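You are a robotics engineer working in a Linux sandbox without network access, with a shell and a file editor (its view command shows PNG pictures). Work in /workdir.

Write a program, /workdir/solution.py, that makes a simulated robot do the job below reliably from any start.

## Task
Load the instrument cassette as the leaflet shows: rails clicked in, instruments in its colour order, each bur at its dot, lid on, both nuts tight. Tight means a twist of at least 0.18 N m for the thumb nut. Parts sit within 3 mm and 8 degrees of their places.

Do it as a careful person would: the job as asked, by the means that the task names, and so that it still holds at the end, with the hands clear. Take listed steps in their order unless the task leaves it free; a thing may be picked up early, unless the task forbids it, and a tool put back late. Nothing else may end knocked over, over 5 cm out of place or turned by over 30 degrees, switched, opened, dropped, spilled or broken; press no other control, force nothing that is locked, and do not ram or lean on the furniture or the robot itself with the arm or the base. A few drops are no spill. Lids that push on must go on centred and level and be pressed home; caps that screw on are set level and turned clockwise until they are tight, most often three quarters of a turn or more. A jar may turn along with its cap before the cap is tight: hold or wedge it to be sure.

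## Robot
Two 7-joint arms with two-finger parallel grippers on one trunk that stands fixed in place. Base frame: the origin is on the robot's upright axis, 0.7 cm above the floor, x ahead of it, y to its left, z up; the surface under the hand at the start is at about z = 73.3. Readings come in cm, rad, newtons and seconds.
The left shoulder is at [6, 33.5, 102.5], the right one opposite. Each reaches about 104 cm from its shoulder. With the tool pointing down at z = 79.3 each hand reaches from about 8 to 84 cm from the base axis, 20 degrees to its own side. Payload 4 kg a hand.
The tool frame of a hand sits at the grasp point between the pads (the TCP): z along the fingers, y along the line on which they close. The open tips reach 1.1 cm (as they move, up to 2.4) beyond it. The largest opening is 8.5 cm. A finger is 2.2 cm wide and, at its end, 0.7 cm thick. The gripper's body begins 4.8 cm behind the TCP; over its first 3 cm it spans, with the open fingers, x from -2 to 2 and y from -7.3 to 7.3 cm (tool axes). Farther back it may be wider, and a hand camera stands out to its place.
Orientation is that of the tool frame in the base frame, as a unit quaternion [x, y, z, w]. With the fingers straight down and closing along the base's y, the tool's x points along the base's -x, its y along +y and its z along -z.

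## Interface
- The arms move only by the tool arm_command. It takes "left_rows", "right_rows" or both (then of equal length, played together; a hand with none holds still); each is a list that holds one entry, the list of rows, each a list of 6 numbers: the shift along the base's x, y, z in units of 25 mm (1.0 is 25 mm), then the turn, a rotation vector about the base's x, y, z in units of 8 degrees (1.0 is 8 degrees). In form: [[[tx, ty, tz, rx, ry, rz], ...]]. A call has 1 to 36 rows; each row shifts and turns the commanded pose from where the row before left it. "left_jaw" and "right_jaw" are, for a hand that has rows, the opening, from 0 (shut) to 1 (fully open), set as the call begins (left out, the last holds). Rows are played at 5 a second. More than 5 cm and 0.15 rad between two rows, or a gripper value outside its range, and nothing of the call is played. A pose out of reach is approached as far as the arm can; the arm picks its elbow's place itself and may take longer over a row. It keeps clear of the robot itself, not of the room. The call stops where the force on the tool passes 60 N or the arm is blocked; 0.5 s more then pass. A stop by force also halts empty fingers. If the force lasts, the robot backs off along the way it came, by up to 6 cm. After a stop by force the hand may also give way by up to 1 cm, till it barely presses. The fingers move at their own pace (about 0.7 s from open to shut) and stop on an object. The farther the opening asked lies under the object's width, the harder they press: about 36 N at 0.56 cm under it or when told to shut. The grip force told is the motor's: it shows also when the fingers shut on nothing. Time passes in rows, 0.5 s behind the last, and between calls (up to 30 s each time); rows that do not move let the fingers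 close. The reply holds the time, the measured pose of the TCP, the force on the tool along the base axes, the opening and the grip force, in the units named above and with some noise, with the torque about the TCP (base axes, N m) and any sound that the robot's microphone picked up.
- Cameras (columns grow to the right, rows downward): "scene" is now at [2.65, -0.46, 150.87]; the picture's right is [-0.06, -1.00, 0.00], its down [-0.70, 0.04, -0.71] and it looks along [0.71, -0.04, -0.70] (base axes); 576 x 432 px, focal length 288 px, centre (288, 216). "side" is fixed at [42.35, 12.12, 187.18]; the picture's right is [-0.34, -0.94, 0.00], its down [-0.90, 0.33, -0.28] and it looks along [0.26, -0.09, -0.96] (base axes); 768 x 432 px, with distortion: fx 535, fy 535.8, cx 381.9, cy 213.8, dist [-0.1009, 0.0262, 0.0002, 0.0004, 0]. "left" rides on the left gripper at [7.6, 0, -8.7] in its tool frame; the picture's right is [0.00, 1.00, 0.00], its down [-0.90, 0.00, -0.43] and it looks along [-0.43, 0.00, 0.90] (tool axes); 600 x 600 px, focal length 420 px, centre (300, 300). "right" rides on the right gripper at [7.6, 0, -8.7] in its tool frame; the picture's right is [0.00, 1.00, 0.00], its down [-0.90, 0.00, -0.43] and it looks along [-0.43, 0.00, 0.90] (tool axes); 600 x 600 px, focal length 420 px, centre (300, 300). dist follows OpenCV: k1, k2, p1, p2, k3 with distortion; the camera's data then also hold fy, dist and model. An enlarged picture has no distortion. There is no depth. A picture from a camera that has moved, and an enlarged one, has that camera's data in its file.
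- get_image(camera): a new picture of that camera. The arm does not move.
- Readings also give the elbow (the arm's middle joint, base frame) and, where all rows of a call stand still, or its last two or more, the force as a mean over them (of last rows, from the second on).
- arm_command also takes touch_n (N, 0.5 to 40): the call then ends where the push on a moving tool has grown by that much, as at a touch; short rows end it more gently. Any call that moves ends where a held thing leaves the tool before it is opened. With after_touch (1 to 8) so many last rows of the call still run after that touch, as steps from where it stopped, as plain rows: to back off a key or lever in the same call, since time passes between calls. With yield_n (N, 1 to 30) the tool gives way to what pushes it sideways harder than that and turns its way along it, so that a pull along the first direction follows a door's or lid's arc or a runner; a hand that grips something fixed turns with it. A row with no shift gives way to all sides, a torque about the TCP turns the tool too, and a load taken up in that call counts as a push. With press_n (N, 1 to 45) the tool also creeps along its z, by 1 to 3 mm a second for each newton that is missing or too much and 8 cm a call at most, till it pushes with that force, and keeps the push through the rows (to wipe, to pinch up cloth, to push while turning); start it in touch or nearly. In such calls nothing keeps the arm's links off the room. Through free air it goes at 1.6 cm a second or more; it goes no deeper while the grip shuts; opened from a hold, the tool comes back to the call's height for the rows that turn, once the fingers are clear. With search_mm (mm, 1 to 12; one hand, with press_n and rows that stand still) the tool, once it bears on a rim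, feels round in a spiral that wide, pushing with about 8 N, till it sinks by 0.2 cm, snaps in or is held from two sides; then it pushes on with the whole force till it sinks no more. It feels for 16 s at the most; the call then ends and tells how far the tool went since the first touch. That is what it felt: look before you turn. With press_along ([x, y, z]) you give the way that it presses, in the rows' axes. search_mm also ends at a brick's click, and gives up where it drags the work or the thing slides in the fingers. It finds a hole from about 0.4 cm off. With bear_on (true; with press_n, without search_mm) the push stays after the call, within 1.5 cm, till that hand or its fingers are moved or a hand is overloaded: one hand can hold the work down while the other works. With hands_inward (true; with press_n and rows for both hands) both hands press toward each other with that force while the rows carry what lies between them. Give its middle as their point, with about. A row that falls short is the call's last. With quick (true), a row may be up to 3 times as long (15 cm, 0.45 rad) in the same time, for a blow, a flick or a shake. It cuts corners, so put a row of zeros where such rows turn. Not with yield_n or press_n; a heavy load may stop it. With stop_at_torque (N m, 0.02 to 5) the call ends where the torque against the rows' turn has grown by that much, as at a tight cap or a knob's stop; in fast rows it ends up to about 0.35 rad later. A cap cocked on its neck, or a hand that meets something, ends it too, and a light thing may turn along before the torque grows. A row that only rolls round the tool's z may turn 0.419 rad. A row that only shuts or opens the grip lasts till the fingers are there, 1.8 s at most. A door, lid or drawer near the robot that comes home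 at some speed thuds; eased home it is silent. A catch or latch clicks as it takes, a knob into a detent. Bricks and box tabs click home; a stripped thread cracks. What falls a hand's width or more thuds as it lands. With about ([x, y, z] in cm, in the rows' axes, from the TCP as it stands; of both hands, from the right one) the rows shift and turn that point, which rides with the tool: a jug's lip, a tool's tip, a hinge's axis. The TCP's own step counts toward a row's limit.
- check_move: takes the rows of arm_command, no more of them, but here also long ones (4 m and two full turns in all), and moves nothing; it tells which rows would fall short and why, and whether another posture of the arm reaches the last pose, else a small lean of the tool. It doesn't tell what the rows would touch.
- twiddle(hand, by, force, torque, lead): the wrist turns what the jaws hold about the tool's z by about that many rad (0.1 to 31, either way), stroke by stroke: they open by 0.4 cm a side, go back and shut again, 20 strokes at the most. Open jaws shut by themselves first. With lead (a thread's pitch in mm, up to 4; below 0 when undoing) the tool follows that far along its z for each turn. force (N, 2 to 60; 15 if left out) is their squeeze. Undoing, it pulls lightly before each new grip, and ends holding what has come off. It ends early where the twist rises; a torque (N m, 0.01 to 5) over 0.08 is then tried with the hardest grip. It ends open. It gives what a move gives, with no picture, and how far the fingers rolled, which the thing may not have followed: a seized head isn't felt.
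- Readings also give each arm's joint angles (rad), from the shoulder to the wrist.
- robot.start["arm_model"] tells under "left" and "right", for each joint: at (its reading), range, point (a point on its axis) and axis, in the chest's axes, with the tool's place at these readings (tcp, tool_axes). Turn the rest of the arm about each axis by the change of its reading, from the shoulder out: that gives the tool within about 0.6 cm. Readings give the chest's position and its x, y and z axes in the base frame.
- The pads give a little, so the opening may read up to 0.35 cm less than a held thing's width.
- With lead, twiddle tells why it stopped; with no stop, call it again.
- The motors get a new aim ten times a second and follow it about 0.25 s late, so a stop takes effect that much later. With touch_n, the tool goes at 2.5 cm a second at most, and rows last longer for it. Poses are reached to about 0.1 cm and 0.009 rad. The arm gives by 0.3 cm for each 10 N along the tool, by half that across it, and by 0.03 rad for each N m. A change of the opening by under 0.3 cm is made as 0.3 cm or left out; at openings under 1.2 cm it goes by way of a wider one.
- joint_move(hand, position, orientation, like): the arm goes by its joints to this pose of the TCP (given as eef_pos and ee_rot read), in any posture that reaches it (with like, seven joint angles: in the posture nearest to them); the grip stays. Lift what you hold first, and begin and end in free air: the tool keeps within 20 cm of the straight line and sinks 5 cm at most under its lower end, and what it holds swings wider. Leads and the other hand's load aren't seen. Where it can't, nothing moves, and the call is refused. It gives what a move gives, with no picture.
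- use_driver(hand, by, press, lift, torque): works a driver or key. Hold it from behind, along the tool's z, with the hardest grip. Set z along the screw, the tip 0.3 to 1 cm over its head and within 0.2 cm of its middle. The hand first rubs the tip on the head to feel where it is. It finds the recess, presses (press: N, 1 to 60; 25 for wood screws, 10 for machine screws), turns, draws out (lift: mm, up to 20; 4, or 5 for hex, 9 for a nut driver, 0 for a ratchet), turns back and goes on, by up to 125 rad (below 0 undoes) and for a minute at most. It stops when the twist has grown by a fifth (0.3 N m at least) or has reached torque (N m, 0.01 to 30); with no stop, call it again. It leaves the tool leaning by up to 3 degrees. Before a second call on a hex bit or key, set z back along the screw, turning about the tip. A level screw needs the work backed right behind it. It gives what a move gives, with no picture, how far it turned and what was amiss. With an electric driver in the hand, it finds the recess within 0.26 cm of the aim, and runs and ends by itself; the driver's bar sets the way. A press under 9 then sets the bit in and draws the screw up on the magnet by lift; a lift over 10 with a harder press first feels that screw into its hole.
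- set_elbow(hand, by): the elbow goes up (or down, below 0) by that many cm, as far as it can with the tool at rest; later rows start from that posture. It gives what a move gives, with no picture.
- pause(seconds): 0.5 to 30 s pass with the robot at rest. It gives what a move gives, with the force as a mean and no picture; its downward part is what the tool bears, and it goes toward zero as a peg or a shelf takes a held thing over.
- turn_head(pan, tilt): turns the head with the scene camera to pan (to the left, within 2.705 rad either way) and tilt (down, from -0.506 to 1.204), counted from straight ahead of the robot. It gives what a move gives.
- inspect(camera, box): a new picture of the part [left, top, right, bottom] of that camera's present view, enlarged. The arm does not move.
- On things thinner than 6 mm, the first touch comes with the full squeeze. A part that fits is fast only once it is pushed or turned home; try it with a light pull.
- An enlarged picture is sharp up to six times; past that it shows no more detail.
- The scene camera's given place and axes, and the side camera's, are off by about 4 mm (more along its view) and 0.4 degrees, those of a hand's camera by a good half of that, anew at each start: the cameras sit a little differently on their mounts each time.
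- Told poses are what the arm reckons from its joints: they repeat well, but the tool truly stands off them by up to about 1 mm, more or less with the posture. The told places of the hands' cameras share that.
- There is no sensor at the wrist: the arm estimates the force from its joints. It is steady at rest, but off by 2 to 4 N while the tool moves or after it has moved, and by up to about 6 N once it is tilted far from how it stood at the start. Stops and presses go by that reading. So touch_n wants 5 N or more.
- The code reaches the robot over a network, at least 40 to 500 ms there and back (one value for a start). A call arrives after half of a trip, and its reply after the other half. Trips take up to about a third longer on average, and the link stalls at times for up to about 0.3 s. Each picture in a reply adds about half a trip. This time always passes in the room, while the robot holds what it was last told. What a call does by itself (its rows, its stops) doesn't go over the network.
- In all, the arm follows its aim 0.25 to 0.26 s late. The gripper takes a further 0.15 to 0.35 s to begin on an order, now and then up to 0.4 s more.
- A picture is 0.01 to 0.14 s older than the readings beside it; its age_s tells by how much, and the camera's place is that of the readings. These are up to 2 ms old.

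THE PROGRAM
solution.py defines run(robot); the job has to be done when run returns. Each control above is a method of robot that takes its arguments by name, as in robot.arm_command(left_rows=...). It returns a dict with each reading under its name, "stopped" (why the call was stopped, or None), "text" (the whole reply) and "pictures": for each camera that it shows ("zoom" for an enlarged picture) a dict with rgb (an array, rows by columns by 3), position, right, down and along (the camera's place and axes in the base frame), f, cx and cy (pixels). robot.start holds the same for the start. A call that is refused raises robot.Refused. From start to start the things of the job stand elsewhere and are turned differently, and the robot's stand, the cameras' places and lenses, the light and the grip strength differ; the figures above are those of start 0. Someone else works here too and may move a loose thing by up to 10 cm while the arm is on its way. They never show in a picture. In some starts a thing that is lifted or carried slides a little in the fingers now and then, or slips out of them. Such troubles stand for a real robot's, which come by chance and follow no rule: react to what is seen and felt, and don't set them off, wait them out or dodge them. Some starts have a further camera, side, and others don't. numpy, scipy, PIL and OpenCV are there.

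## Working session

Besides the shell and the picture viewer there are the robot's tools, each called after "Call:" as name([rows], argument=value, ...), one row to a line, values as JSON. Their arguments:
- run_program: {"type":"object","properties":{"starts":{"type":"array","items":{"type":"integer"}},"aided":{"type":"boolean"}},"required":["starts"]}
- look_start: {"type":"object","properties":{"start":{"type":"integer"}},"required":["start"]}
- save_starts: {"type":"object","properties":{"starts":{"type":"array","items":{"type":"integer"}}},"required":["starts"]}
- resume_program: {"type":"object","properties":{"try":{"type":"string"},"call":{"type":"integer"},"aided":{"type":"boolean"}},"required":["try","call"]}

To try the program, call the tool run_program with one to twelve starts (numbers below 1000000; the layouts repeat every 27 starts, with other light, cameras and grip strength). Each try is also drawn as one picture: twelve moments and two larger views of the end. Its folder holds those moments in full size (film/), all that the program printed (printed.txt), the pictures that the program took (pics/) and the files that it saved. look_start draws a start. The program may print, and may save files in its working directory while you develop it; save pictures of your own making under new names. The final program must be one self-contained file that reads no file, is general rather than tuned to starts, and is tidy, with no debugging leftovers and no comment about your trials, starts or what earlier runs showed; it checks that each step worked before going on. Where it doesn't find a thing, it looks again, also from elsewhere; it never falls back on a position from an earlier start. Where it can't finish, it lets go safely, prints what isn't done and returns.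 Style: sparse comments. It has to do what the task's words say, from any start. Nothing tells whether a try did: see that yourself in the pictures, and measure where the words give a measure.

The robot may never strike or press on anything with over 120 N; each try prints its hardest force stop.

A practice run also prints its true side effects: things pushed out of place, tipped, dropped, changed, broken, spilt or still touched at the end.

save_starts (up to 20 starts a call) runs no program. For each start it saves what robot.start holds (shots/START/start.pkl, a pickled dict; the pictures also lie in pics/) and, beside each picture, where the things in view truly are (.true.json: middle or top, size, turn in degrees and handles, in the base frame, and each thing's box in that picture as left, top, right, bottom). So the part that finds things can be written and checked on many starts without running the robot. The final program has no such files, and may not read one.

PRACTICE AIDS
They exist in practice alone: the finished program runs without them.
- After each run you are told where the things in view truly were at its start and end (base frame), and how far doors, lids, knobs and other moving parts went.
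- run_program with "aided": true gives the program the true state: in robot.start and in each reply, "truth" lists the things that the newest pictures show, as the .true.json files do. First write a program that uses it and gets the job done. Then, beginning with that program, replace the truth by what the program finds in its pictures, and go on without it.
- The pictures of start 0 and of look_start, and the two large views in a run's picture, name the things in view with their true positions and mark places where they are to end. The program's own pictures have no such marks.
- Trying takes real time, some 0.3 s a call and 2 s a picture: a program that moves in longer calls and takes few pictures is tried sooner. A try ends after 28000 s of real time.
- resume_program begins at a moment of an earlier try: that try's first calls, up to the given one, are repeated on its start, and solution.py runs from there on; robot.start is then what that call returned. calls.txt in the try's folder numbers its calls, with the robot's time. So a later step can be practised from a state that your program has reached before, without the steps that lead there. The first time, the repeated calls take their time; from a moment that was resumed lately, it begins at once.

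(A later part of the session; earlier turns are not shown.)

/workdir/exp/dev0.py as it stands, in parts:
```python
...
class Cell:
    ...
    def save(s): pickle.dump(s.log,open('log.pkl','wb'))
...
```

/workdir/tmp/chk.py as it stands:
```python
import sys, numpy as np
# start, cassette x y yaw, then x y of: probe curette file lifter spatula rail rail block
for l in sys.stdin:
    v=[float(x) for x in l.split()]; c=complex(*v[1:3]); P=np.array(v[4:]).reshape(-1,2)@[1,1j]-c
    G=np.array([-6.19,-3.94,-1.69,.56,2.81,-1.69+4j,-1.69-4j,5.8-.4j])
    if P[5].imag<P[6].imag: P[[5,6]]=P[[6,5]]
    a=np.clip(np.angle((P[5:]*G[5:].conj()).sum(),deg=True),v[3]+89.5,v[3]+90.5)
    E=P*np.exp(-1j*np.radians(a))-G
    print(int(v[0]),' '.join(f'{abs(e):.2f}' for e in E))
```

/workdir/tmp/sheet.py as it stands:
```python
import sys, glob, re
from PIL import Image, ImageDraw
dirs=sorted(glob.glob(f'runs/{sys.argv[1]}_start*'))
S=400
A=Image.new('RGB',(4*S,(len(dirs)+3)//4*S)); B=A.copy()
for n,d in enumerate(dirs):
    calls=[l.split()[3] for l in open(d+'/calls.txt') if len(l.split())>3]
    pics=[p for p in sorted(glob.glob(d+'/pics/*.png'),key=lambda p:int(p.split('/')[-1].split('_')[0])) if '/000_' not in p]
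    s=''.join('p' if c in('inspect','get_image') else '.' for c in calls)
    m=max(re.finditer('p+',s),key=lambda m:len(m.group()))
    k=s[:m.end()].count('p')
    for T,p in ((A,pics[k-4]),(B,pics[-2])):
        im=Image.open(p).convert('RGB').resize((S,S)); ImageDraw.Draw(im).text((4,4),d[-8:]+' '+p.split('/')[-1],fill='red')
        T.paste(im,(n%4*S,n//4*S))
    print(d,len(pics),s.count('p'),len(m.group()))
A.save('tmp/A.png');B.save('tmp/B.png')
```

Call:
run_program(starts=[239,240,241,242,243,244,245,246,247,248,249,250])

```text
start 239: the program ran to its end; ended at 1437 s after 739 calls; force stops 0; side effects: none; picture: runs/050_start239/film.png
truly, at the start (base frame, cm): instrument cassette middle [60.1, -0.7, 75.7], turned -90.0 degrees; tapered bur middle [79.3, -22.7, 76.4], turned -88.0 degrees; diamond bur middle [78.8, -41.3, 76.4], turned -128.0 degrees; ceramic bur middle [79.8, -35.3, 76.4], turned -88.0 degrees; coarse sanding bur middle [77.1, -27.8, 75.3], turned -155.0 degrees; fine sanding bur middle [80.2, -13.3, 74.4], turned 104.0 degrees; polishing bur middle [76.4, -32.3, 75.2], turned 159.0 degrees; bur block middle [65.6, -39.8, 75.4], turned 2.0 degrees; blunt probe middle [65.2, -26.0, 75.9], turned -88.0 degrees; small curette middle [73.2, -25.7, 75.9], turned -88.0 degrees; groove file middle [57.2, -26.3, 75.9], turned -88.0 degrees; edge lifter middle [69.2, -25.8, 75.9], turned -88.0 degrees; packing spatula middle [61.2, -26.1, 75.9], turned -88.0 degrees; cassette lid middle [68.9, 38.9, 77.2], turned -89.0 degrees; silicone rail middle [45.2, 46.4, 74.5], turned 42.0 degrees; silicone rail middle [54.7, 43.8, 75.3], turned 11.0 degrees
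truly, at the end (base frame, cm): instrument cassette middle [60.1, -0.7, 75.7], turned -90.0 degrees; diamond bur middle [65.9, 2.3, 76.4], turned -42.0 degrees; ceramic bur middle [65.9, 0.2, 76.4], turned -26.0 degrees; coarse sanding bur middle [66.0, -1.8, 76.4], turned 36.0 degrees; fine sanding bur middle [65.8, -3.9, 76.4], turned 141.0 degrees; polishing bur middle [65.9, -6.0, 76.4], turned 149.0 degrees; bur block middle [65.9, -1.2, 75.1], turned -90.0 degrees; blunt probe middle [53.9, -0.8, 75.6], turned -90.0 degrees; small curette middle [56.2, -0.6, 75.6], turned -90.0 degrees; groove file middle [58.4, -0.7, 75.6], turned -90.0 degrees; edge lifter middle [60.7, -0.7, 75.6], turned -90.0 degrees; packing spatula middle [62.9, -0.7, 75.6], turned -90.0 degrees; cassette lid middle [60.2, -0.8, 78.2], turned -90.0 degrees; silicone rail middle [58.4, 3.3, 75.3], turned -90.0 degrees; silicone rail middle [58.4, -4.7, 75.3], turned 90.0 degrees; thumb nut middle [60.1, 11.4, 78.0], turned -29.0 degrees
black bur: the black bur is no longer where it was
left nut: holds 0.44 N m
right nut: holds 0.40 N m
The cassette is loaded and closed.

start 240: the program ran to its end; ended at 1357 s after 759 calls; force stops 0; side effects: none; picture: runs/050_start240/film.png
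truly, at the start (base frame, cm): instrument cassette middle [63.1, 11.4, 75.5], turned -93.0 degrees; tapered bur middle [75.5, -17.2, 76.3], turned -96.0 degrees; diamond bur middle [70.8, -39.7, 74.2], turned -99.0 degrees; ceramic bur middle [72.4, -30.4, 74.9], turned -177.0 degrees; coarse sanding bur middle [77.7, -22.8, 74.6], turned 94.0 degrees; fine sanding bur middle [78.5, -12.2, 75.1], turned -149.0 degrees; polishing bur middle [70.7, -26.6, 75.0], turned 135.0 degrees; bur block middle [59.5, -32.3, 75.3], turned -6.0 degrees; blunt probe middle [61.0, -18.6, 75.7], turned -96.0 degrees; small curette middle [69.0, -19.4, 75.7], turned -96.0 degrees; groove file middle [53.1, -17.7, 75.7], turned -96.0 degrees; edge lifter middle [65.0, -19.0, 75.7], turned -96.0 degrees; packing spatula middle [57.1, -18.1, 75.7], turned -96.0 degrees; cassette lid middle [74.0, 40.7, 77.1], turned -102.0 degrees; silicone rail middle [57.7, 53.2, 75.1], turned 165.0 degrees; silicone rail middle [63.7, 46.4, 75.4], turned -12.0 degrees
truly, at the end (base frame, cm): instrument cassette middle [63.2, 11.4, 75.5], turned -93.0 degrees; diamond bur middle [69.2, 14.3, 76.3], turned -176.0 degrees; coarse sanding bur middle [68.9, 10.1, 76.3], turned 176.0 degrees; fine sanding bur middle [68.8, 8.0, 76.3], turned 141.0 degrees; polishing bur middle [68.7, 5.9, 76.3], turned 122.0 degrees; bur block middle [69.0, 10.7, 75.0], turned -93.0 degrees; blunt probe middle [57.1, 11.8, 75.4], turned -93.0 degrees; small curette middle [59.3, 11.5, 75.4], turned -93.0 degrees; groove file middle [61.5, 11.5, 75.4], turned -93.0 degrees; edge lifter middle [63.8, 11.3, 75.4], turned -93.0 degrees; packing spatula middle [66.0, 11.2, 75.4], turned -93.0 degrees; cassette lid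 middle [63.3, 11.3, 78.1], turned -93.0 degrees; silicone rail middle [61.7, 15.5, 75.1], turned 87.0 degrees; silicone rail middle [61.3, 7.5, 75.1], turned 87.0 degrees; thumb nut middle [63.8, 23.5, 77.8], turned 136.0 degrees; thumb nut middle [62.6, -0.7, 77.8], turned -61.0 degrees
bur block: the right arm was stopped
left nut: holds 0.38 N m
right nut: holds 0.33 N m
The cassette is loaded and closed.

start 241: the program ran to its end; ended at 1655 s after 756 calls; force stops 0; side effects: none; picture: runs/050_start241/film.png
truly, at the start (base frame, cm): instrument cassette middle [65.2, 1.0, 75.3], turned -80.0 degrees; tapered bur middle [80.0, -26.7, 76.0], turned -91.0 degrees; diamond bur middle [74.7, -45.8, 74.8], turned -80.0 degrees; ceramic bur middle [78.0, -41.3, 74.6], turned 179.0 degrees; coarse sanding bur middle [77.7, -30.9, 74.9], turned 169.0 degrees; fine sanding bur middle [77.9, -22.7, 74.8], turned -171.0 degrees; polishing bur middle [79.9, -35.1, 76.1], turned -91.0 degrees; bur block middle [65.4, -43.0, 75.0], turned -1.0 degrees; blunt probe middle [65.8, -29.2, 75.5], turned -91.0 degrees; small curette middle [73.8, -29.4, 75.5], turned -91.0 degrees; groove file middle [57.8, -29.1, 75.5], turned -91.0 degrees; edge lifter middle [69.8, -29.3, 75.5], turned -91.0 degrees; packing spatula middle [61.8, -29.1, 75.5], turned -91.0 degrees; cassette lid middle [72.8, 31.5, 76.8], turned -90.0 degrees; silicone rail middle [52.0, 35.2, 74.1], turned 5.0 degrees; silicone rail middle [61.6, 34.9, 75.2], turned 0.0 degrees
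truly, at the end (base frame, cm): instrument cassette middle [65.3, 1.1, 75.3], turned -80.0 degrees; diamond bur middle [70.5, 5.2, 76.0], turned 107.0 degrees; ceramic bur middle [70.9, 3.1, 76.0], turned -89.0 degrees; coarse sanding bur middle [71.3, 1.1, 76.1], turned -144.0 degrees; fine sanding bur middle [71.5, -1.1, 76.0], turned 74.0 degrees; bur block middle [71.1, 1.7, 74.7], turned -80.0 degrees; blunt probe middle [59.2, 0.1, 75.2], turned -80.0 degrees; small curette middle [61.5, 0.4, 75.2], turned -80.0 degrees; groove file middle [63.6, 0.8, 75.2], turned -80.0 degrees; edge lifter middle [65.9, 1.2, 75.2], turned -80.0 degrees; packing spatula middle [68.1, 1.5, 75.2], turned -80.0 degrees; cassette lid middle [65.4, 1.0, 77.8], turned -81.0 degrees; silicone rail middle [63.0, 4.7, 74.9], turned -80.0 degrees; silicone rail middle [64.3, -3.2, 74.9], turned 100.0 degrees; thumb nut middle [63.3, 13.0, 77.6], turned -33.0 degrees; thumb nut middle [67.4, -10.9, 77.6], turned -84.0 degrees
left nut: holds 0.40 N m
right nut: holds 0.52 N m
The cassette is loaded and closed.

start 242: the program ran to its end; ended at 1367 s after 728 calls; force stops 0; side effects: none; picture: runs/050_start242/film.png
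truly, at the start (base frame, cm): instrument cassette middle [58.5, -3.4, 76.6], turned -93.0 degrees; tapered bur middle [73.0, -25.8, 76.5], turned -154.0 degrees; diamond bur middle [76.8, -44.6, 75.6], turned 49.0 degrees; ceramic bur middle [67.7, -40.6, 76.0], turned 45.0 degrees; coarse sanding bur middle [74.9, -32.1, 77.4], turned -94.0 degrees; fine sanding bur middle [75.5, -23.8, 77.4], turned -94.0 degrees; polishing bur middle [71.0, -37.8, 76.1], turned -50.0 degrees; bur block middle [59.7, -43.4, 76.4], turned -4.0 degrees; blunt probe middle [60.9, -29.7, 76.8], turned -94.0 degrees; small curette middle [68.8, -30.3, 76.8], turned -94.0 degrees; groove file middle [52.9, -29.1, 76.8], turned -94.0 degrees; edge lifter middle [64.9, -30.0, 76.8], turned -94.0 degrees; packing spatula middle [56.9, -29.4, 76.8], turned -94.0 degrees; cassette lid middle [73.1, 27.8, 78.2], turned -101.0 degrees; silicone rail middle [56.7, 40.0, 76.2], turned 177.0 degrees; silicone rail middle [63.1, 38.5, 76.2], turned 157.0 degrees
truly, at the end (base frame, cm): instrument cassette middle [58.6, -3.4, 76.6], turned -93.0 degrees; tapered bur middle [64.6, 1.5, 77.4], turned -107.0 degrees; diamond bur middle [64.6, -0.6, 77.4], turned 138.0 degrees; coarse sanding bur middle [64.3, -4.8, 77.4], turned -53.0 degrees; polishing bur middle [64.2, -9.1, 77.4], turned 140.0 degrees; bur block middle [64.3, -4.1, 76.1], turned -93.0 degrees; blunt probe middle [52.4, -3.1, 76.5], turned -93.0 degrees; small curette middle [54.6, -3.3, 76.5], turned -93.0 degrees; groove file middle [56.9, -3.3, 76.5], turned -93.0 degrees; edge lifter middle [59.1, -3.4, 76.5], turned -93.0 degrees; packing spatula middle [61.4, -3.6, 76.5], turned -93.0 degrees; cassette lid middle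 [58.6, -3.5, 79.2], turned -93.0 degrees; silicone rail middle [57.1, 0.6, 76.2], turned 87.0 degrees; silicone rail middle [56.7, -7.4, 76.2], turned 87.0 degrees; thumb nut middle [58.0, -15.5, 78.9], turned -73.0 degrees; thumb nut middle [59.2, 8.6, 78.9], turned 50.0 degrees
left nut: holds 0.31 N m
right nut: holds 0.39 N m
The cassette is loaded and closed.

start 243: the program ran to its end; ended at 1366 s after 721 calls; force stops 0; side effects: none; picture: runs/050_start243/film.png
truly, at the start (base frame, cm): instrument cassette middle [67.0, 2.4, 75.7], turned -99.0 degrees; tapered bur middle [76.6, -24.4, 75.2], turned 36.0 degrees; diamond bur middle [77.2, -46.1, 74.4], turned 73.0 degrees; ceramic bur middle [75.1, -36.7, 75.1], turned -53.0 degrees; coarse sanding bur middle [79.4, -27.2, 76.5], turned -97.0 degrees; fine sanding bur middle [80.5, -18.8, 76.5], turned -97.0 degrees; polishing bur middle [76.1, -30.8, 75.2], turned -137.0 degrees; bur block middle [62.7, -40.6, 75.5], turned -158.0 degrees; blunt probe middle [65.5, -24.0, 75.9], turned -97.0 degrees; small curette middle [73.4, -25.0, 75.9], turned -97.0 degrees; groove file middle [57.6, -23.0, 75.9], turned -97.0 degrees; edge lifter middle [69.5, -24.5, 75.9], turned -97.0 degrees; packing spatula middle [61.5, -23.5, 75.9], turned -97.0 degrees; cassette lid middle [78.6, 34.8, 77.3], turned -97.0 degrees; silicone rail middle [63.2, 40.3, 75.6], turned -7.0 degrees; silicone rail middle [68.0, 39.7, 75.6], turned -7.0 degrees
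truly, at the end (base frame, cm): instrument cassette middle [67.1, 2.3, 75.7], turned -98.0 degrees; diamond bur middle [73.4, 4.7, 76.5], turned 145.0 degrees; ceramic bur middle [73.0, 2.6, 76.5], turned 102.0 degrees; coarse sanding bur middle [72.9, 0.5, 76.5], turned -32.0 degrees; bur block middle [72.9, 1.1, 75.2], turned -98.0 degrees; blunt probe middle [61.0, 3.2, 75.6], turned -99.0 degrees; small curette middle [63.3, 3.0, 75.6], turned -98.0 degrees; groove file middle [65.5, 2.6, 75.6], turned -98.0 degrees; edge lifter middle [67.7, 2.2, 75.6], turned -98.0 degrees; packing spatula middle [69.9, 1.9, 75.6], turned -98.0 degrees; cassette lid middle [67.2, 2.3, 78.3], turned -98.0 degrees; silicone rail middle [66.0, 6.5, 75.3], turned 82.0 degrees; silicone rail middle [64.9, -1.4, 75.3], turned -98.0 degrees; thumb nut middle [68.9, 14.3, 78.0], turned 172.0 degrees; thumb nut middle [65.4, -9.6, 78.0], turned -81.0 degrees
bur block: the right arm was stopped
left nut: holds 0.36 N m
right nut: holds 0.41 N m
The cassette is loaded and closed.

start 244: the program ran to its end; ended at 1467 s after 775 calls; force stops 0; side effects: none; picture: runs/050_start244/film.png
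truly, at the start (base frame, cm): instrument cassette middle [61.2, 10.3, 76.2], turned -78.0 degrees; tapered bur middle [72.5, -17.9, 75.7], turned -166.0 degrees; diamond bur middle [73.7, -35.1, 76.9], turned -92.0 degrees; ceramic bur middle [77.8, -27.8, 74.7], turned 33.0 degrees; coarse sanding bur middle [74.2, -22.5, 76.9], turned -92.0 degrees; fine sanding bur middle [74.5, -14.1, 76.9], turned -92.0 degrees; polishing bur middle [74.0, -26.7, 76.9], turned -92.0 degrees; bur block middle [62.3, -38.6, 75.8], turned 148.0 degrees; blunt probe middle [60.0, -20.6, 76.4], turned -92.0 degrees; small curette middle [68.0, -20.8, 76.4], turned -92.0 degrees; groove file middle [52.0, -20.3, 76.4], turned -92.0 degrees; edge lifter middle [64.0, -20.7, 76.4], turned -92.0 degrees; packing spatula middle [56.0, -20.4, 76.4], turned -92.0 degrees; cassette lid middle [70.8, 40.4, 77.7], turned -93.0 degrees; silicone rail middle [55.0, 44.6, 76.1], turned -3.0 degrees; silicone rail middle [59.8, 44.4, 76.1], turned -3.0 degrees
truly, at the end (base frame, cm): instrument cassette middle [61.3, 10.3, 76.2], turned -78.0 degrees; tapered bur middle [65.9, 16.6, 76.9], turned 124.0 degrees; diamond bur middle [66.4, 14.5, 76.9], turned 7.0 degrees; ceramic bur middle [66.7, 12.4, 76.9], turned 169.0 degrees; coarse sanding bur middle [67.3, 10.4, 76.9], turned -22.0 degrees; fine sanding bur middle [67.6, 8.3, 76.9], turned -20.0 degrees; polishing bur middle [68.0, 6.3, 76.9], turned -15.0 degrees; bur block middle [67.0, 11.1, 75.6], turned -78.0 degrees; blunt probe middle [55.2, 9.1, 76.1], turned -78.0 degrees; small curette middle [57.4, 9.5, 76.1], turned -78.0 degrees; groove file middle [59.6, 10.0, 76.1], turned -78.0 degrees; edge lifter middle [61.8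, 10.4, 76.1], turned -78.0 degrees; packing spatula middle [64.0, 10.8, 76.1], turned -78.0 degrees; cassette lid middle [61.3, 10.2, 78.7], turned -78.0 degrees; silicone rail middle [58.8, 13.9, 75.8], turned -78.0 degrees; silicone rail middle [60.4, 6.0, 75.8], turned -78.0 degrees
bur block: the right arm was stopped
red instrument: the right arm was stopped
grey bur: the right arm was stopped
lid: the cassette is not in sight
left nut: holds 0.50 N m
right nut: holds 0.38 N m
The cassette is loaded and closed.

start 245: the program ran to its end; ended at 1590 s after 860 calls; force stops 0; side effects: none; picture: runs/050_start245/film.png
truly, at the start (base frame, cm): instrument cassette middle [53.9, 2.6, 74.9], turned -88.0 degrees; tapered bur middle [76.6, -21.2, 73.6], turned 19.0 degrees; diamond bur middle [71.5, -41.6, 74.4], turned 177.0 degrees; ceramic bur middle [70.1, -34.7, 74.2], turned 44.0 degrees; coarse sanding bur middle [71.1, -27.5, 74.5], turned 180.0 degrees; fine sanding bur middle [73.4, -20.4, 75.6], turned -90.0 degrees; polishing bur middle [75.9, -31.8, 74.4], turned -150.0 degrees; bur block middle [61.3, -44.7, 74.6], turned 38.0 degrees; blunt probe middle [59.3, -27.5, 75.1], turned -90.0 degrees; small curette middle [67.3, -27.4, 75.1], turned -90.0 degrees; groove file middle [51.3, -27.5, 75.1], turned -90.0 degrees; edge lifter middle [63.3, -27.4, 75.1], turned -90.0 degrees; packing spatula middle [55.3, -27.5, 75.1], turned -90.0 degrees; cassette lid middle [67.0, 33.5, 76.4], turned -90.0 degrees; silicone rail middle [46.6, 38.6, 74.3], turned -179.0 degrees; silicone rail middle [55.8, 36.9, 74.8], turned 0.0 degrees
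truly, at the end (base frame, cm): instrument cassette middle [53.9, 2.6, 74.9], turned -88.0 degrees; tapered bur middle [59.5, 8.1, 75.6], turned -34.0 degrees; diamond bur middle [59.7, 5.9, 75.6], turned 125.0 degrees; ceramic bur middle [59.7, 3.8, 75.6], turned 147.0 degrees; coarse sanding bur middle [59.9, 1.8, 75.6], turned 111.0 degrees; fine sanding bur middle [59.9, -0.4, 75.6], turned 56.0 degrees; polishing bur middle [60.0, -2.4, 75.6], turned 127.0 degrees; bur block middle [59.8, 2.4, 74.3], turned -88.0 degrees; blunt probe middle [47.8, 2.3, 74.8], turned -88.0 degrees; small curette middle [50.0, 2.3, 74.8], turned -88.0 degrees; groove file middle [52.2, 2.5, 74.8], turned -88.0 degrees; edge lifter middle [54.5, 2.6, 74.8], turned -88.0 degrees; packing spatula middle [56.7, 2.7, 74.8], turned -88.0 degrees; cassette lid middle [54.0, 2.5, 77.4], turned -88.0 degrees; silicone rail middle [52.1, 6.5, 74.5], turned -87.0 degrees; silicone rail middle [52.4, -1.5, 74.5], turned -88.0 degrees
left rail: the left arm was stopped
left rail: there is no way to grip the left rail
left rail: there is no way to grip the left rail
left rail: the right arm was stopped
brown bur: the fingers met something on the way to the brown bur
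left nut: holds 0.33 N m
right nut: holds 0.33 N m
The cassette is loaded and closed.

start 246: the program ran to its end; ended at 1685 s after 816 calls; force stops 0; side effects: none; picture: runs/050_start246/film.png
truly, at the start (base frame, cm): instrument cassette middle [57.2, -2.7, 74.9], turned -101.0 degrees; tapered bur middle [75.3, -30.2, 73.8], turned 39.0 degrees; diamond bur middle [72.7, -51.0, 75.6], turned 80.0 degrees; ceramic bur middle [68.1, -47.4, 74.2], turned 91.0 degrees; coarse sanding bur middle [69.9, -34.4, 74.5], turned -173.0 degrees; fine sanding bur middle [69.4, -27.3, 74.4], turned -7.0 degrees; polishing bur middle [68.2, -41.2, 74.4], turned -124.0 degrees; bur block middle [57.1, -48.4, 74.6], turned 9.0 degrees; blunt probe middle [57.9, -35.4, 75.1], turned -90.0 degrees; small curette middle [65.9, -35.4, 75.1], turned -90.0 degrees; groove file middle [49.9, -35.3, 75.1], turned -90.0 degrees; edge lifter middle [61.9, -35.4, 75.1], turned -90.0 degrees; packing spatula middle [53.9, -35.3, 75.1], turned -90.0 degrees; cassette lid middle [69.3, 28.1, 76.4], turned -89.0 degrees; silicone rail middle [53.2, 31.3, 74.8], turned 1.0 degrees; silicone rail middle [56.3, 33.7, 74.5], turned -6.0 degrees
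truly, at the end (base frame, cm): instrument cassette middle [57.3, -2.8, 74.9], turned -101.0 degrees; ceramic bur middle [63.1, -2.9, 75.6], turned -152.0 degrees; coarse sanding bur middle [62.9, -5.0, 75.7], turned 116.0 degrees; fine sanding bur middle [62.5, -7.0, 75.6], turned 98.0 degrees; bur block middle [63.0, -4.2, 74.3], turned -101.0 degrees; blunt probe middle [51.2, -1.6, 74.8], turned -101.0 degrees; small curette middle [53.5, -2.0, 74.8], turned -101.0 degrees; groove file middle [55.7, -2.4, 74.8], turned -101.0 degrees; edge lifter middle [57.8, -2.9, 74.8], turned -101.0 degrees; packing spatula middle [60.1, -3.3, 74.8], turned -101.0 degrees; cassette lid middle [57.4, -2.9, 77.4], turned -101.0 degrees; silicone rail middle [56.4, 1.4, 74.5], turned -101.0 degrees; silicone rail middle [54.9, -6.4, 74.5], turned 79.0 degrees; thumb nut middle [59.6, 9.1, 77.2], turned -100.0 degrees; thumb nut middle [55.1, -14.7, 77.2], turned 42.0 degrees; cassette right board middle [60.9, -38.9, 74.1], turned -90.0 degrees
white bur: the white bur has slid in the fingers
pink bur: the pink bur is no longer where it was
left nut: holds 0.35 N m
right nut: holds 0.29 N m
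The cassette is loaded and closed.

start 247: the program ran to its end; ended at 1483 s after 743 calls; force stops 0; side effects: none; picture: runs/050_start247/film.png
truly, at the start (base frame, cm): instrument cassette middle [60.2, -3.0, 76.1], turned -88.0 degrees; tapered bur middle [74.3, -26.7, 75.6], turned -2.0 degrees; diamond bur middle [75.2, -42.6, 74.8], turned -45.0 degrees; ceramic bur middle [67.5, -39.4, 75.4], turned 114.0 degrees; coarse sanding bur middle [68.6, -29.9, 75.7], turned 81.0 degrees; fine sanding bur middle [72.3, -24.3, 76.8], turned -95.0 degrees; polishing bur middle [71.3, -36.8, 76.8], turned -95.0 degrees; bur block middle [60.2, -48.3, 75.7], turned 127.0 degrees; blunt probe middle [57.6, -30.0, 76.3], turned -95.0 degrees; small curette middle [65.6, -30.7, 76.3], turned -95.0 degrees; groove file middle [49.6, -29.4, 76.3], turned -95.0 degrees; edge lifter middle [61.6, -30.4, 76.3], turned -95.0 degrees; packing spatula middle [53.6, -29.7, 76.3], turned -95.0 degrees; cassette lid middle [71.2, 28.8, 77.6], turned -103.0 degrees; silicone rail middle [54.1, 36.2, 75.7], turned 94.0 degrees; silicone rail middle [61.1, 34.7, 76.0], turned -13.0 degrees
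truly, at the end (base frame, cm): instrument cassette middle [60.2, -3.0, 76.1], turned -88.0 degrees; coarse sanding bur middle [66.1, -3.8, 76.8], turned 146.0 degrees; bur block middle [66.1, -3.2, 75.5], turned -88.0 degrees; blunt probe middle [54.0, -3.2, 76.0], turned -88.0 degrees; small curette middle [56.3, -3.1, 76.0], turned -88.0 degrees; groove file middle [58.5, -3.1, 76.0], turned -88.0 degrees; edge lifter middle [60.7, -3.1, 76.0], turned -88.0 degrees; packing spatula middle [63.0, -2.8, 76.0], turned -88.0 degrees; cassette lid middle [60.3, -3.1, 78.6], turned -88.0 degrees; silicone rail middle [58.4, 0.9, 75.7], turned 92.0 degrees; silicone rail middle [58.7, -7.1, 75.7], turned 92.0 degrees; thumb nut middle [59.8, 9.1, 78.4], turned -131.0 degrees; thumb nut middle [60.6, -15.1, 78.4], turned -128.0 degrees; cassette right board middle [60.3, -33.8, 75.3], turned -95.0 degrees; cassette left board middle [66.1, 29.9, 75.2], turned -103.0 degrees
left nut: holds 0.37 N m
right nut: holds 0.42 N m
The cassette is loaded and closed.

start 248: the program ran to its end; ended at 1420 s after 787 calls; force stops 0; side effects: none; picture: runs/050_start248/film.png
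truly, at the start (base frame, cm): instrument cassette middle [62.8, -0.3, 75.3], turned -110.0 degrees; tapered bur middle [71.9, -27.4, 74.9], turned 169.0 degrees; diamond bur middle [72.2, -44.5, 76.1], turned -100.0 degrees; ceramic bur middle [74.7, -39.9, 74.7], turned 8.0 degrees; coarse sanding bur middle [71.3, -32.2, 75.0], turned 48.0 degrees; fine sanding bur middle [71.9, -23.1, 74.9], turned -36.0 degrees; polishing bur middle [71.7, -36.7, 74.8], turned -25.0 degrees; bur block middle [58.1, -41.9, 75.1], turned -10.0 degrees; blunt probe middle [60.5, -28.3, 75.5], turned -100.0 degrees; small curette middle [68.4, -29.6, 75.5], turned -100.0 degrees; groove file middle [52.6, -27.0, 75.5], turned -100.0 degrees; edge lifter middle [64.4, -29.0, 75.5], turned -100.0 degrees; packing spatula middle [56.5, -27.6, 75.5], turned -100.0 degrees; cassette lid middle [73.6, 30.3, 76.9], turned -98.0 degrees; silicone rail middle [52.4, 34.2, 74.7], turned 172.0 degrees; silicone rail middle [63.0, 35.3, 75.2], turned -8.0 degrees
truly, at the end (base frame, cm): instrument cassette middle [62.8, -0.3, 75.3], turned -110.0 degrees; tapered bur middle [70.2, 2.7, 76.1], turned 125.0 degrees; coarse sanding bur middle [68.0, -3.3, 76.1], turned 125.0 degrees; fine sanding bur middle [67.2, -5.3, 76.1], turned -3.0 degrees; polishing bur middle [66.5, -7.3, 76.1], turned -147.0 degrees; bur block middle [68.2, -2.7, 74.8], turned -110.0 degrees; blunt probe middle [57.0, 1.8, 75.3], turned -110.0 degrees; small curette middle [59.1, 1.1, 75.3], turned -110.0 degrees; groove file middle [61.2, 0.3, 75.3], turned -110.0 degrees; edge lifter middle [63.3, -0.6, 75.3], turned -110.0 degrees; packing spatula middle [65.5, -1.2, 75.3], turned -110.0 degrees; cassette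 lid middle [62.9, -0.4, 77.9], turned -110.0 degrees; silicone rail middle [62.6, 4.0, 75.0], turned 70.0 degrees; silicone rail middle [59.9, -3.5, 75.0], turned 70.0 degrees; thumb nut middle [58.6, -11.6, 77.6], turned -107.0 degrees; thumb nut middle [67.0, 11.1, 77.6], turned 119.0 degrees
bur block: the right arm was stopped
left nut: holds 0.48 N m
right nut: holds 0.38 N m
The cassette is loaded and closed.

start 249: the program ran to its end; ended at 1540 s after 827 calls; force stops 0; side effects: none; picture: runs/050_start249/film.png
truly, at the start (base frame, cm): instrument cassette middle [56.8, 16.4, 74.9], turned -62.0 degrees; tapered bur middle [69.8, -10.4, 74.4], turned -153.0 degrees; diamond bur middle [82.3, -28.7, 73.6], turned 1.0 degrees; ceramic bur middle [70.3, -23.4, 74.2], turned 168.0 degrees; coarse sanding bur middle [69.5, -14.6, 74.5], turned -7.0 degrees; fine sanding bur middle [75.0, -5.5, 73.9], turned 89.0 degrees; polishing bur middle [72.9, -19.5, 75.7], turned -87.0 degrees; bur block middle [59.0, -28.5, 74.6], turned 3.0 degrees; blunt probe middle [58.4, -14.7, 75.1], turned -87.0 degrees; small curette middle [66.4, -14.3, 75.1], turned -87.0 degrees; groove file middle [50.4, -15.2, 75.1], turned -87.0 degrees; edge lifter middle [62.4, -14.5, 75.1], turned -87.0 degrees; packing spatula middle [54.4, -14.9, 75.1], turned -87.0 degrees; cassette lid middle [62.9, 48.0, 76.4], turned -85.0 degrees; silicone rail middle [41.7, 55.0, 74.2], turned 147.0 degrees; silicone rail middle [51.5, 50.6, 74.8], turned 5.0 degrees
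truly, at the end (base frame, cm): instrument cassette middle [56.8, 16.4, 74.9], turned -62.0 degrees; tapered bur middle [59.4, 23.7, 75.6], turned -152.0 degrees; diamond bur middle [60.5, 21.8, 75.6], turned -140.0 degrees; ceramic bur middle [61.5, 20.2, 75.6], turned 154.0 degrees; coarse sanding bur middle [62.4, 18.2, 75.7], turned -159.0 degrees; fine sanding bur middle [63.5, 16.3, 75.6], turned -177.0 degrees; bur block middle [62.1, 18.8, 74.3], turned -62.0 degrees; blunt probe middle [51.3, 13.5, 74.8], turned -62.0 degrees; small curette middle [53.3, 14.5, 74.8], turned -62.0 degrees; groove file middle [55.3, 15.5, 74.8], turned -62.0 degrees; edge lifter middle [57.3, 16.6, 74.8], turned -62.0 degrees; packing spatula middle [59.3, 17.6, 74.8], turned -62.0 degrees; cassette lid middle [56.9, 16.4, 77.4], turned -62.0 degrees; silicone rail middle [53.4, 19.1, 74.5], turned 118.0 degrees; silicone rail middle [57.2, 12.1, 74.5], turned -62.0 degrees; thumb nut middle [62.4, 5.7, 77.2], turned -58.0 degrees
right rail: the right rail is no longer where it was
brown bur: the brown bur has slid in the fingers
brown bur: the brown bur has slid in the fingers
left nut: holds 0.22 N m
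right nut: holds 0.38 N m
The cassette is loaded and closed.

start 250: the program ran to its end; ended at 1439 s after 791 calls; force stops 0; side effects: none; picture: runs/050_start250/film.png
truly, at the start (base frame, cm): instrument cassette middle [64.0, 6.9, 75.0], turned -102.0 degrees; tapered bur middle [80.1, -21.8, 75.8], turned -93.0 degrees; diamond bur middle [79.0, -42.5, 73.7], turned -108.0 degrees; ceramic bur middle [79.3, -34.4, 75.8], turned -93.0 degrees; coarse sanding bur middle [75.9, -21.3, 74.7], turned -2.0 degrees; fine sanding bur middle [81.1, -13.0, 73.8], turned -105.0 degrees; polishing bur middle [79.6, -30.2, 75.8], turned -93.0 degrees; bur block middle [65.5, -39.8, 74.8], turned -14.0 degrees; blunt probe middle [65.7, -23.8, 75.2], turned -93.0 degrees; small curette middle [73.7, -24.2, 75.2], turned -93.0 degrees; groove file middle [57.7, -23.3, 75.2], turned -93.0 degrees; edge lifter middle [69.7, -24.0, 75.2], turned -93.0 degrees; packing spatula middle [61.7, -23.5, 75.2], turned -93.0 degrees; cassette lid middle [78.6, 39.2, 76.6], turned -93.0 degrees; silicone rail middle [55.7, 49.8, 73.8], turned 162.0 degrees; silicone rail middle [65.6, 47.3, 74.6], turned -167.0 degrees
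truly, at the end (base frame, cm): instrument cassette middle [64.1, 6.7, 75.0], turned -101.0 degrees; tapered bur middle [70.9, 10.7, 75.8], turned -51.0 degrees; diamond bur middle [70.4, 8.6, 75.8], turned 24.0 degrees; ceramic bur middle [70.0, 6.6, 75.8], turned -73.0 degrees; coarse sanding bur middle [69.6, 4.6, 75.8], turned 130.0 degrees; fine sanding bur middle [69.1, 2.5, 75.8], turned 24.0 degrees; polishing bur middle [68.7, 0.5, 75.8], turned -34.0 degrees; bur block middle [69.7, 5.2, 74.5], turned -101.0 degrees; blunt probe middle [58.1, 7.9, 74.9], turned -101.0 degrees; small curette middle [60.3, 7.5, 74.9], turned -101.0 degrees; groove file middle [62.5, 7.1, 74.9], turned -101.0 degrees; edge lifter middle [64.7, 6.7, 74.9], turned -101.0 degrees; packing spatula middle [66.9, 6.3, 74.9], turned -101.0 degrees; cassette lid middle [64.2, 6.6, 77.6], turned -101.0 degrees; silicone rail middle [63.3, 11.0, 74.6], turned 79.0 degrees; silicone rail middle [61.7, 3.1, 74.6], turned 79.0 degrees
left rail: the left rail has slid in the fingers
bur block: the right arm was stopped
brown bur: the brown bur does not go into its seat
left nut: holds 0.24 N m
right nut: holds 0.27 N m
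The cassette is loaded and closed.
```

```bash
cd /workdir; python3 tmp/chk.py <<'E'
239 60.1 -0.7 -90 53.9 -0.8 56.2 -0.6 58.4 -0.7 60.7 -0.7 62.9 -0.7 58.4 3.3 58.4 -4.7 65.9 -1.2
240 63.2 11.4 -93 57.1 11.8 59.3 11.5 61.5 11.5 63.8 11.3 66.0 11.2 61.7 15.5 61.3 7.5 69.0 10.7
241 65.3 1.1 -80 59.2 0.1 61.5 0.4 63.6 0.8 65.9 1.2 68.1 1.5 63.0 4.7 64.3 -3.2 71.1 1.7
242 58.6 -3.4 -93 52.4 -3.1 54.6 -3.3 56.9 -3.3 59.1 -3.4 61.4 -3.6 57.1 0.6 56.7 -7.4 64.3 -4.1
243 67.1 2.3 -98 61.0 3.2 63.3 3.0 65.5 2.6 67.7 2.2 69.9 1.9 66.0 6.5 64.9 -1.4 72.9 1.1
244 61.3 10.3 -78 55.2 9.1 57.4 9.5 59.6 10.0 61.8 10.4 64.0 10.8 58.8 13.9 60.4 6.0 67.0 11.1
245 53.9 2.6 -88 47.8 2.3 50.0 2.3 52.2 2.5 54.5 2.6 56.7 2.7 52.1 6.5 52.4 -1.5 59.8 2.4
246 57.3 -2.8 -101 51.2 -1.6 53.5 -2.0 55.7 -2.4 57.8 -2.9 60.1 -3.3 56.4 1.4 54.9 -6.4 63.0 -4.2
247 60.2 -3.0 -88 54.0 -3.2 56.3 -3.1 58.5 -3.1 60.7 -3.1 63.0 -2.8 58.4 0.9 58.7 -7.1 66.1 -3.2
248 62.8 -0.3 -110 57.0 1.8 59.1 1.1 61.2 0.3 63.3 -0.6 65.5 -1.2 62.6 4.0 59.9 -3.5 68.2 -2.7
249 56.8 16.4 -62 51.3 13.5 53.3 14.5 55.3 15.5 57.3 16.6 59.3 17.6 53.4 19.1 57.2 12.1 62.1 18.8
250 64.1 6.7 -101 58.1 7.9 60.3 7.5 62.5 7.1 64.7 6.7 66.9 6.3 63.3 11.0 61.7 3.1 69.7 5.2
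E
python3 tmp/sheet.py 050 | head -12
```

```text
239 0.15 0.08 0.02 0.04 0.02 0.04 0.03 0.05
240 0.12 0.11 0.02 0.08 0.06 0.03 0.01 0.03
241 0.05 0.09 0.04 0.05 0.08 0.07 0.07 0.02
242 0.02 0.11 0.02 0.07 0.07 0.08 0.09 0.08
243 0.06 0.19 0.10 0.05 0.02 0.03 0.04 0.11
244 0.07 0.04 0.06 0.05 0.09 0.04 0.07 0.06
245 0.11 0.15 0.04 0.05 0.01 0.05 0.05 0.09
246 0.07 0.11 0.11 0.05 0.04 0.05 0.03 0.09
247 0.04 0.06 0.04 0.14 0.09 0.05 0.05 0.09
248 0.02 0.06 0.03 0.11 0.08 0.05 0.05 0.10
249 0.07 0.04 0.10 0.07 0.14 0.02 0.03 0.01
250 0.07 0.07 0.09 0.12 0.16 0.08 0.04 0.03
runs/050_start239 292 292 48
runs/050_start240 294 294 48
runs/050_start241 295 295 48
runs/050_start242 287 287 48
runs/050_start243 284 284 48
runs/050_start244 303 303 48
runs/050_start245 333 333 48
runs/050_start246 329 329 48
runs/050_start247 291 291 48
runs/050_start248 306 306 48
runs/050_start249 321 321 48
runs/050_start250 310 310 48
```

View /workdir/tmp/A.png

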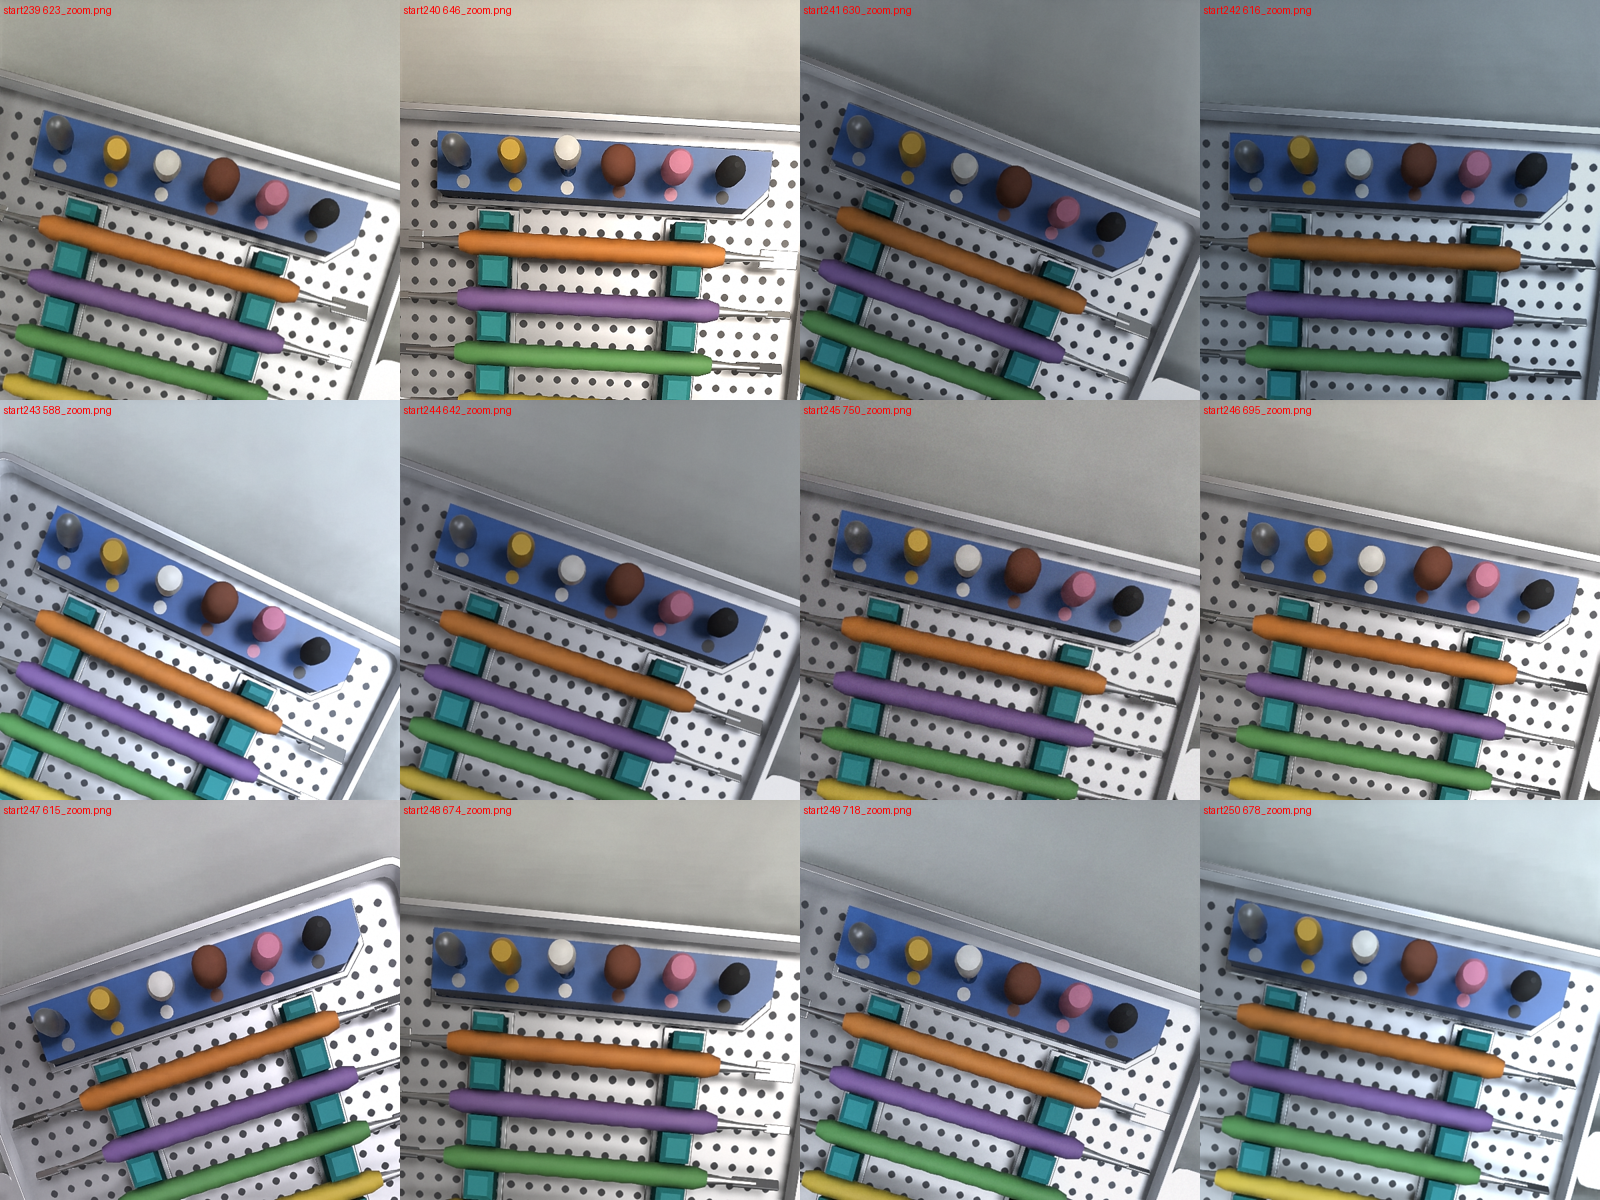

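View /workdir/tmp/B.png

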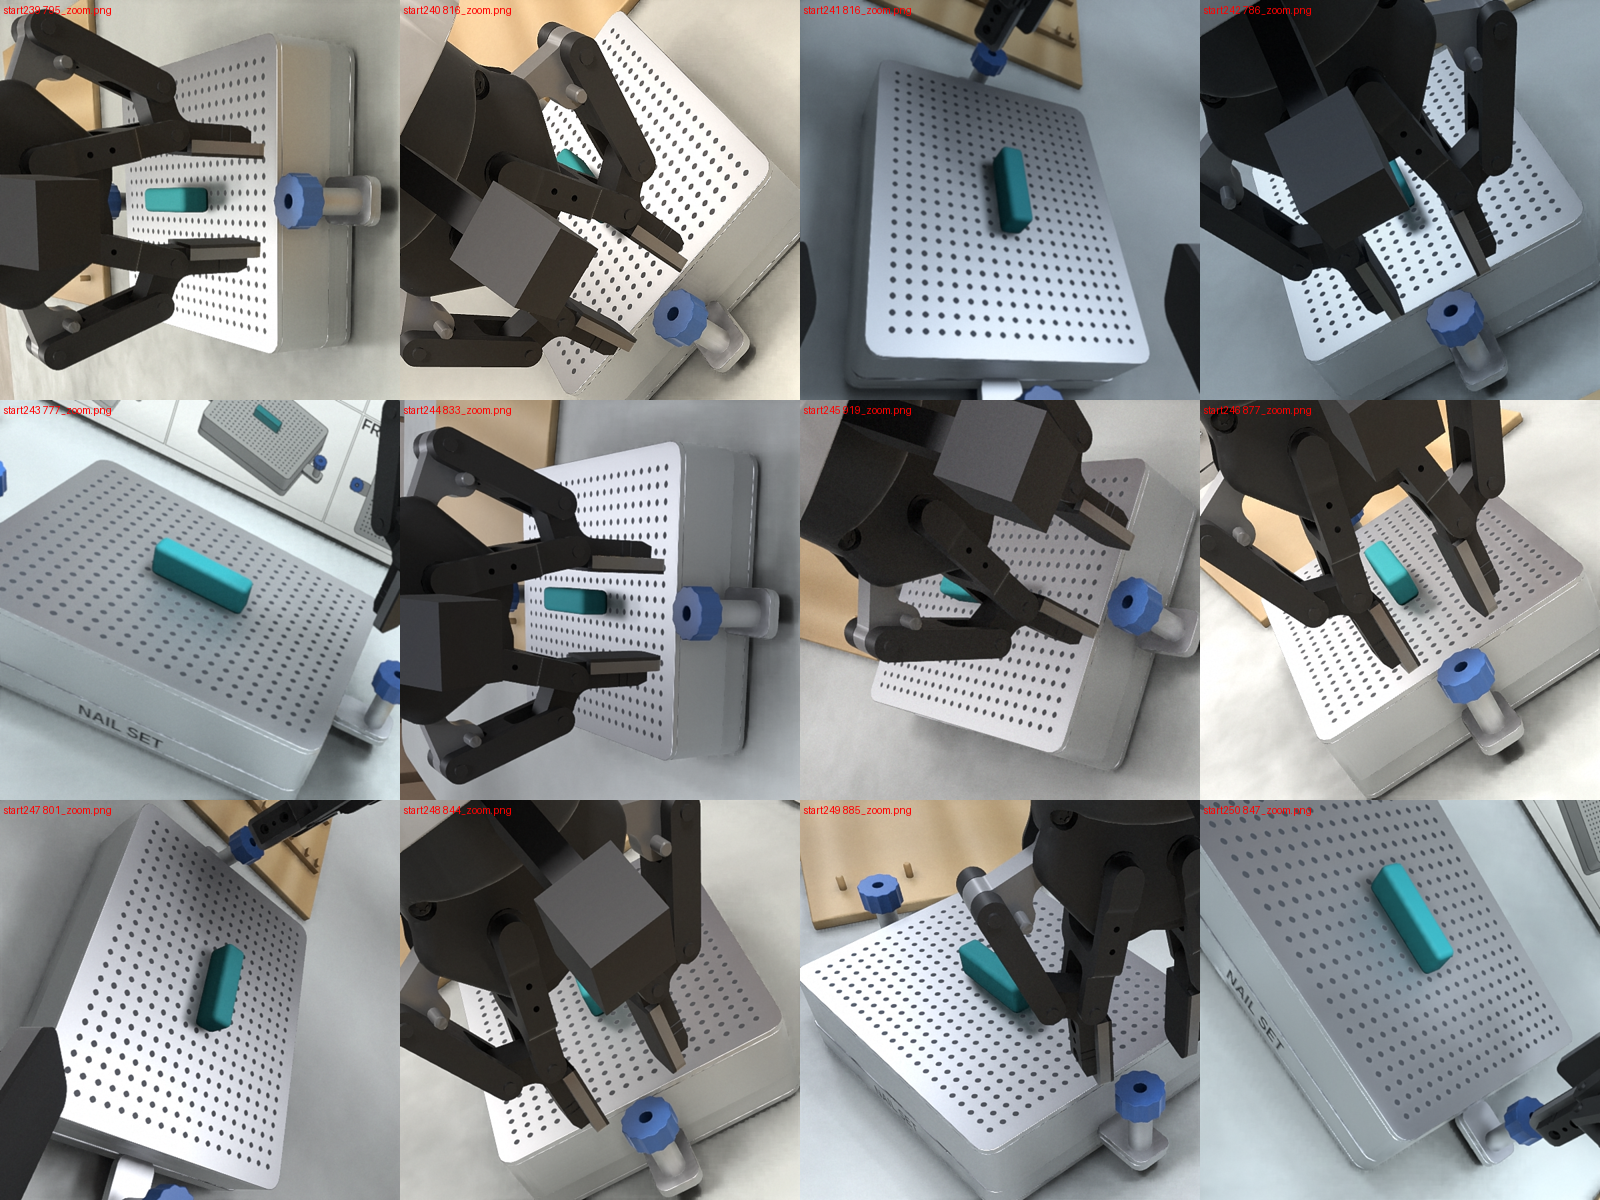

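```bash
cd /workdir; ls runs/050_start244/film | head -20; python3 - <<'E'
from PIL import Image, ImageDraw
import glob
W=Image.new('RGB',(1500,800))
for n,s in enumerate((239,244,245,249,250)):
    f=sorted(glob.glob(f'runs/050_start{s}/film/*.png'))[-1]
    im=Image.open(f).convert('RGB'); print(f,im.size)
    w,h=im.size
    im=im.crop((int(w*.28),int(h*.28),int(w*.72),int(h*.75))).resize((500,400),Image.LANCZOS); ImageDraw.Draw(im).text((4,4),str(s),fill='red')
    W.paste(im,(n%3*500,n//3*400))
W.save('tmp/A.png')
E
grep -c "arm was blocked" runs/04[5-9]_start*/out.txt | grep -v ":0"; for d in runs/049_start*; do awk '/> insert bur block/{p=1} /> take .* instrument/{p=0} p&&/heard/{print FILENAME, $0}' $d/out.txt | cut -c1-200; done | head
```

```text
00_0s.png
01_52s.png
02_89s.png
03_139s.png
04_229s.png
05_322s.png
06_508s.png
07_669s.png
08_829s.png
09_1049s.png
10_1243s.png
11_1467s.png
runs/050_start239/film/11_1437s.png (640, 400)
runs/050_start244/film/11_1467s.png (640, 400)
runs/050_start245/film/11_1590s.png (640, 400)
runs/050_start249/film/11_1540s.png (640, 400)
runs/050_start250/film/11_1439s.png (640, 400)
runs/045_start78/out.txt:1
runs/049_start213/out.txt:1
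runs/049_start216/out.txt:1
runs/049_start217/out.txt:1
runs/049_start221/out.txt:1
```

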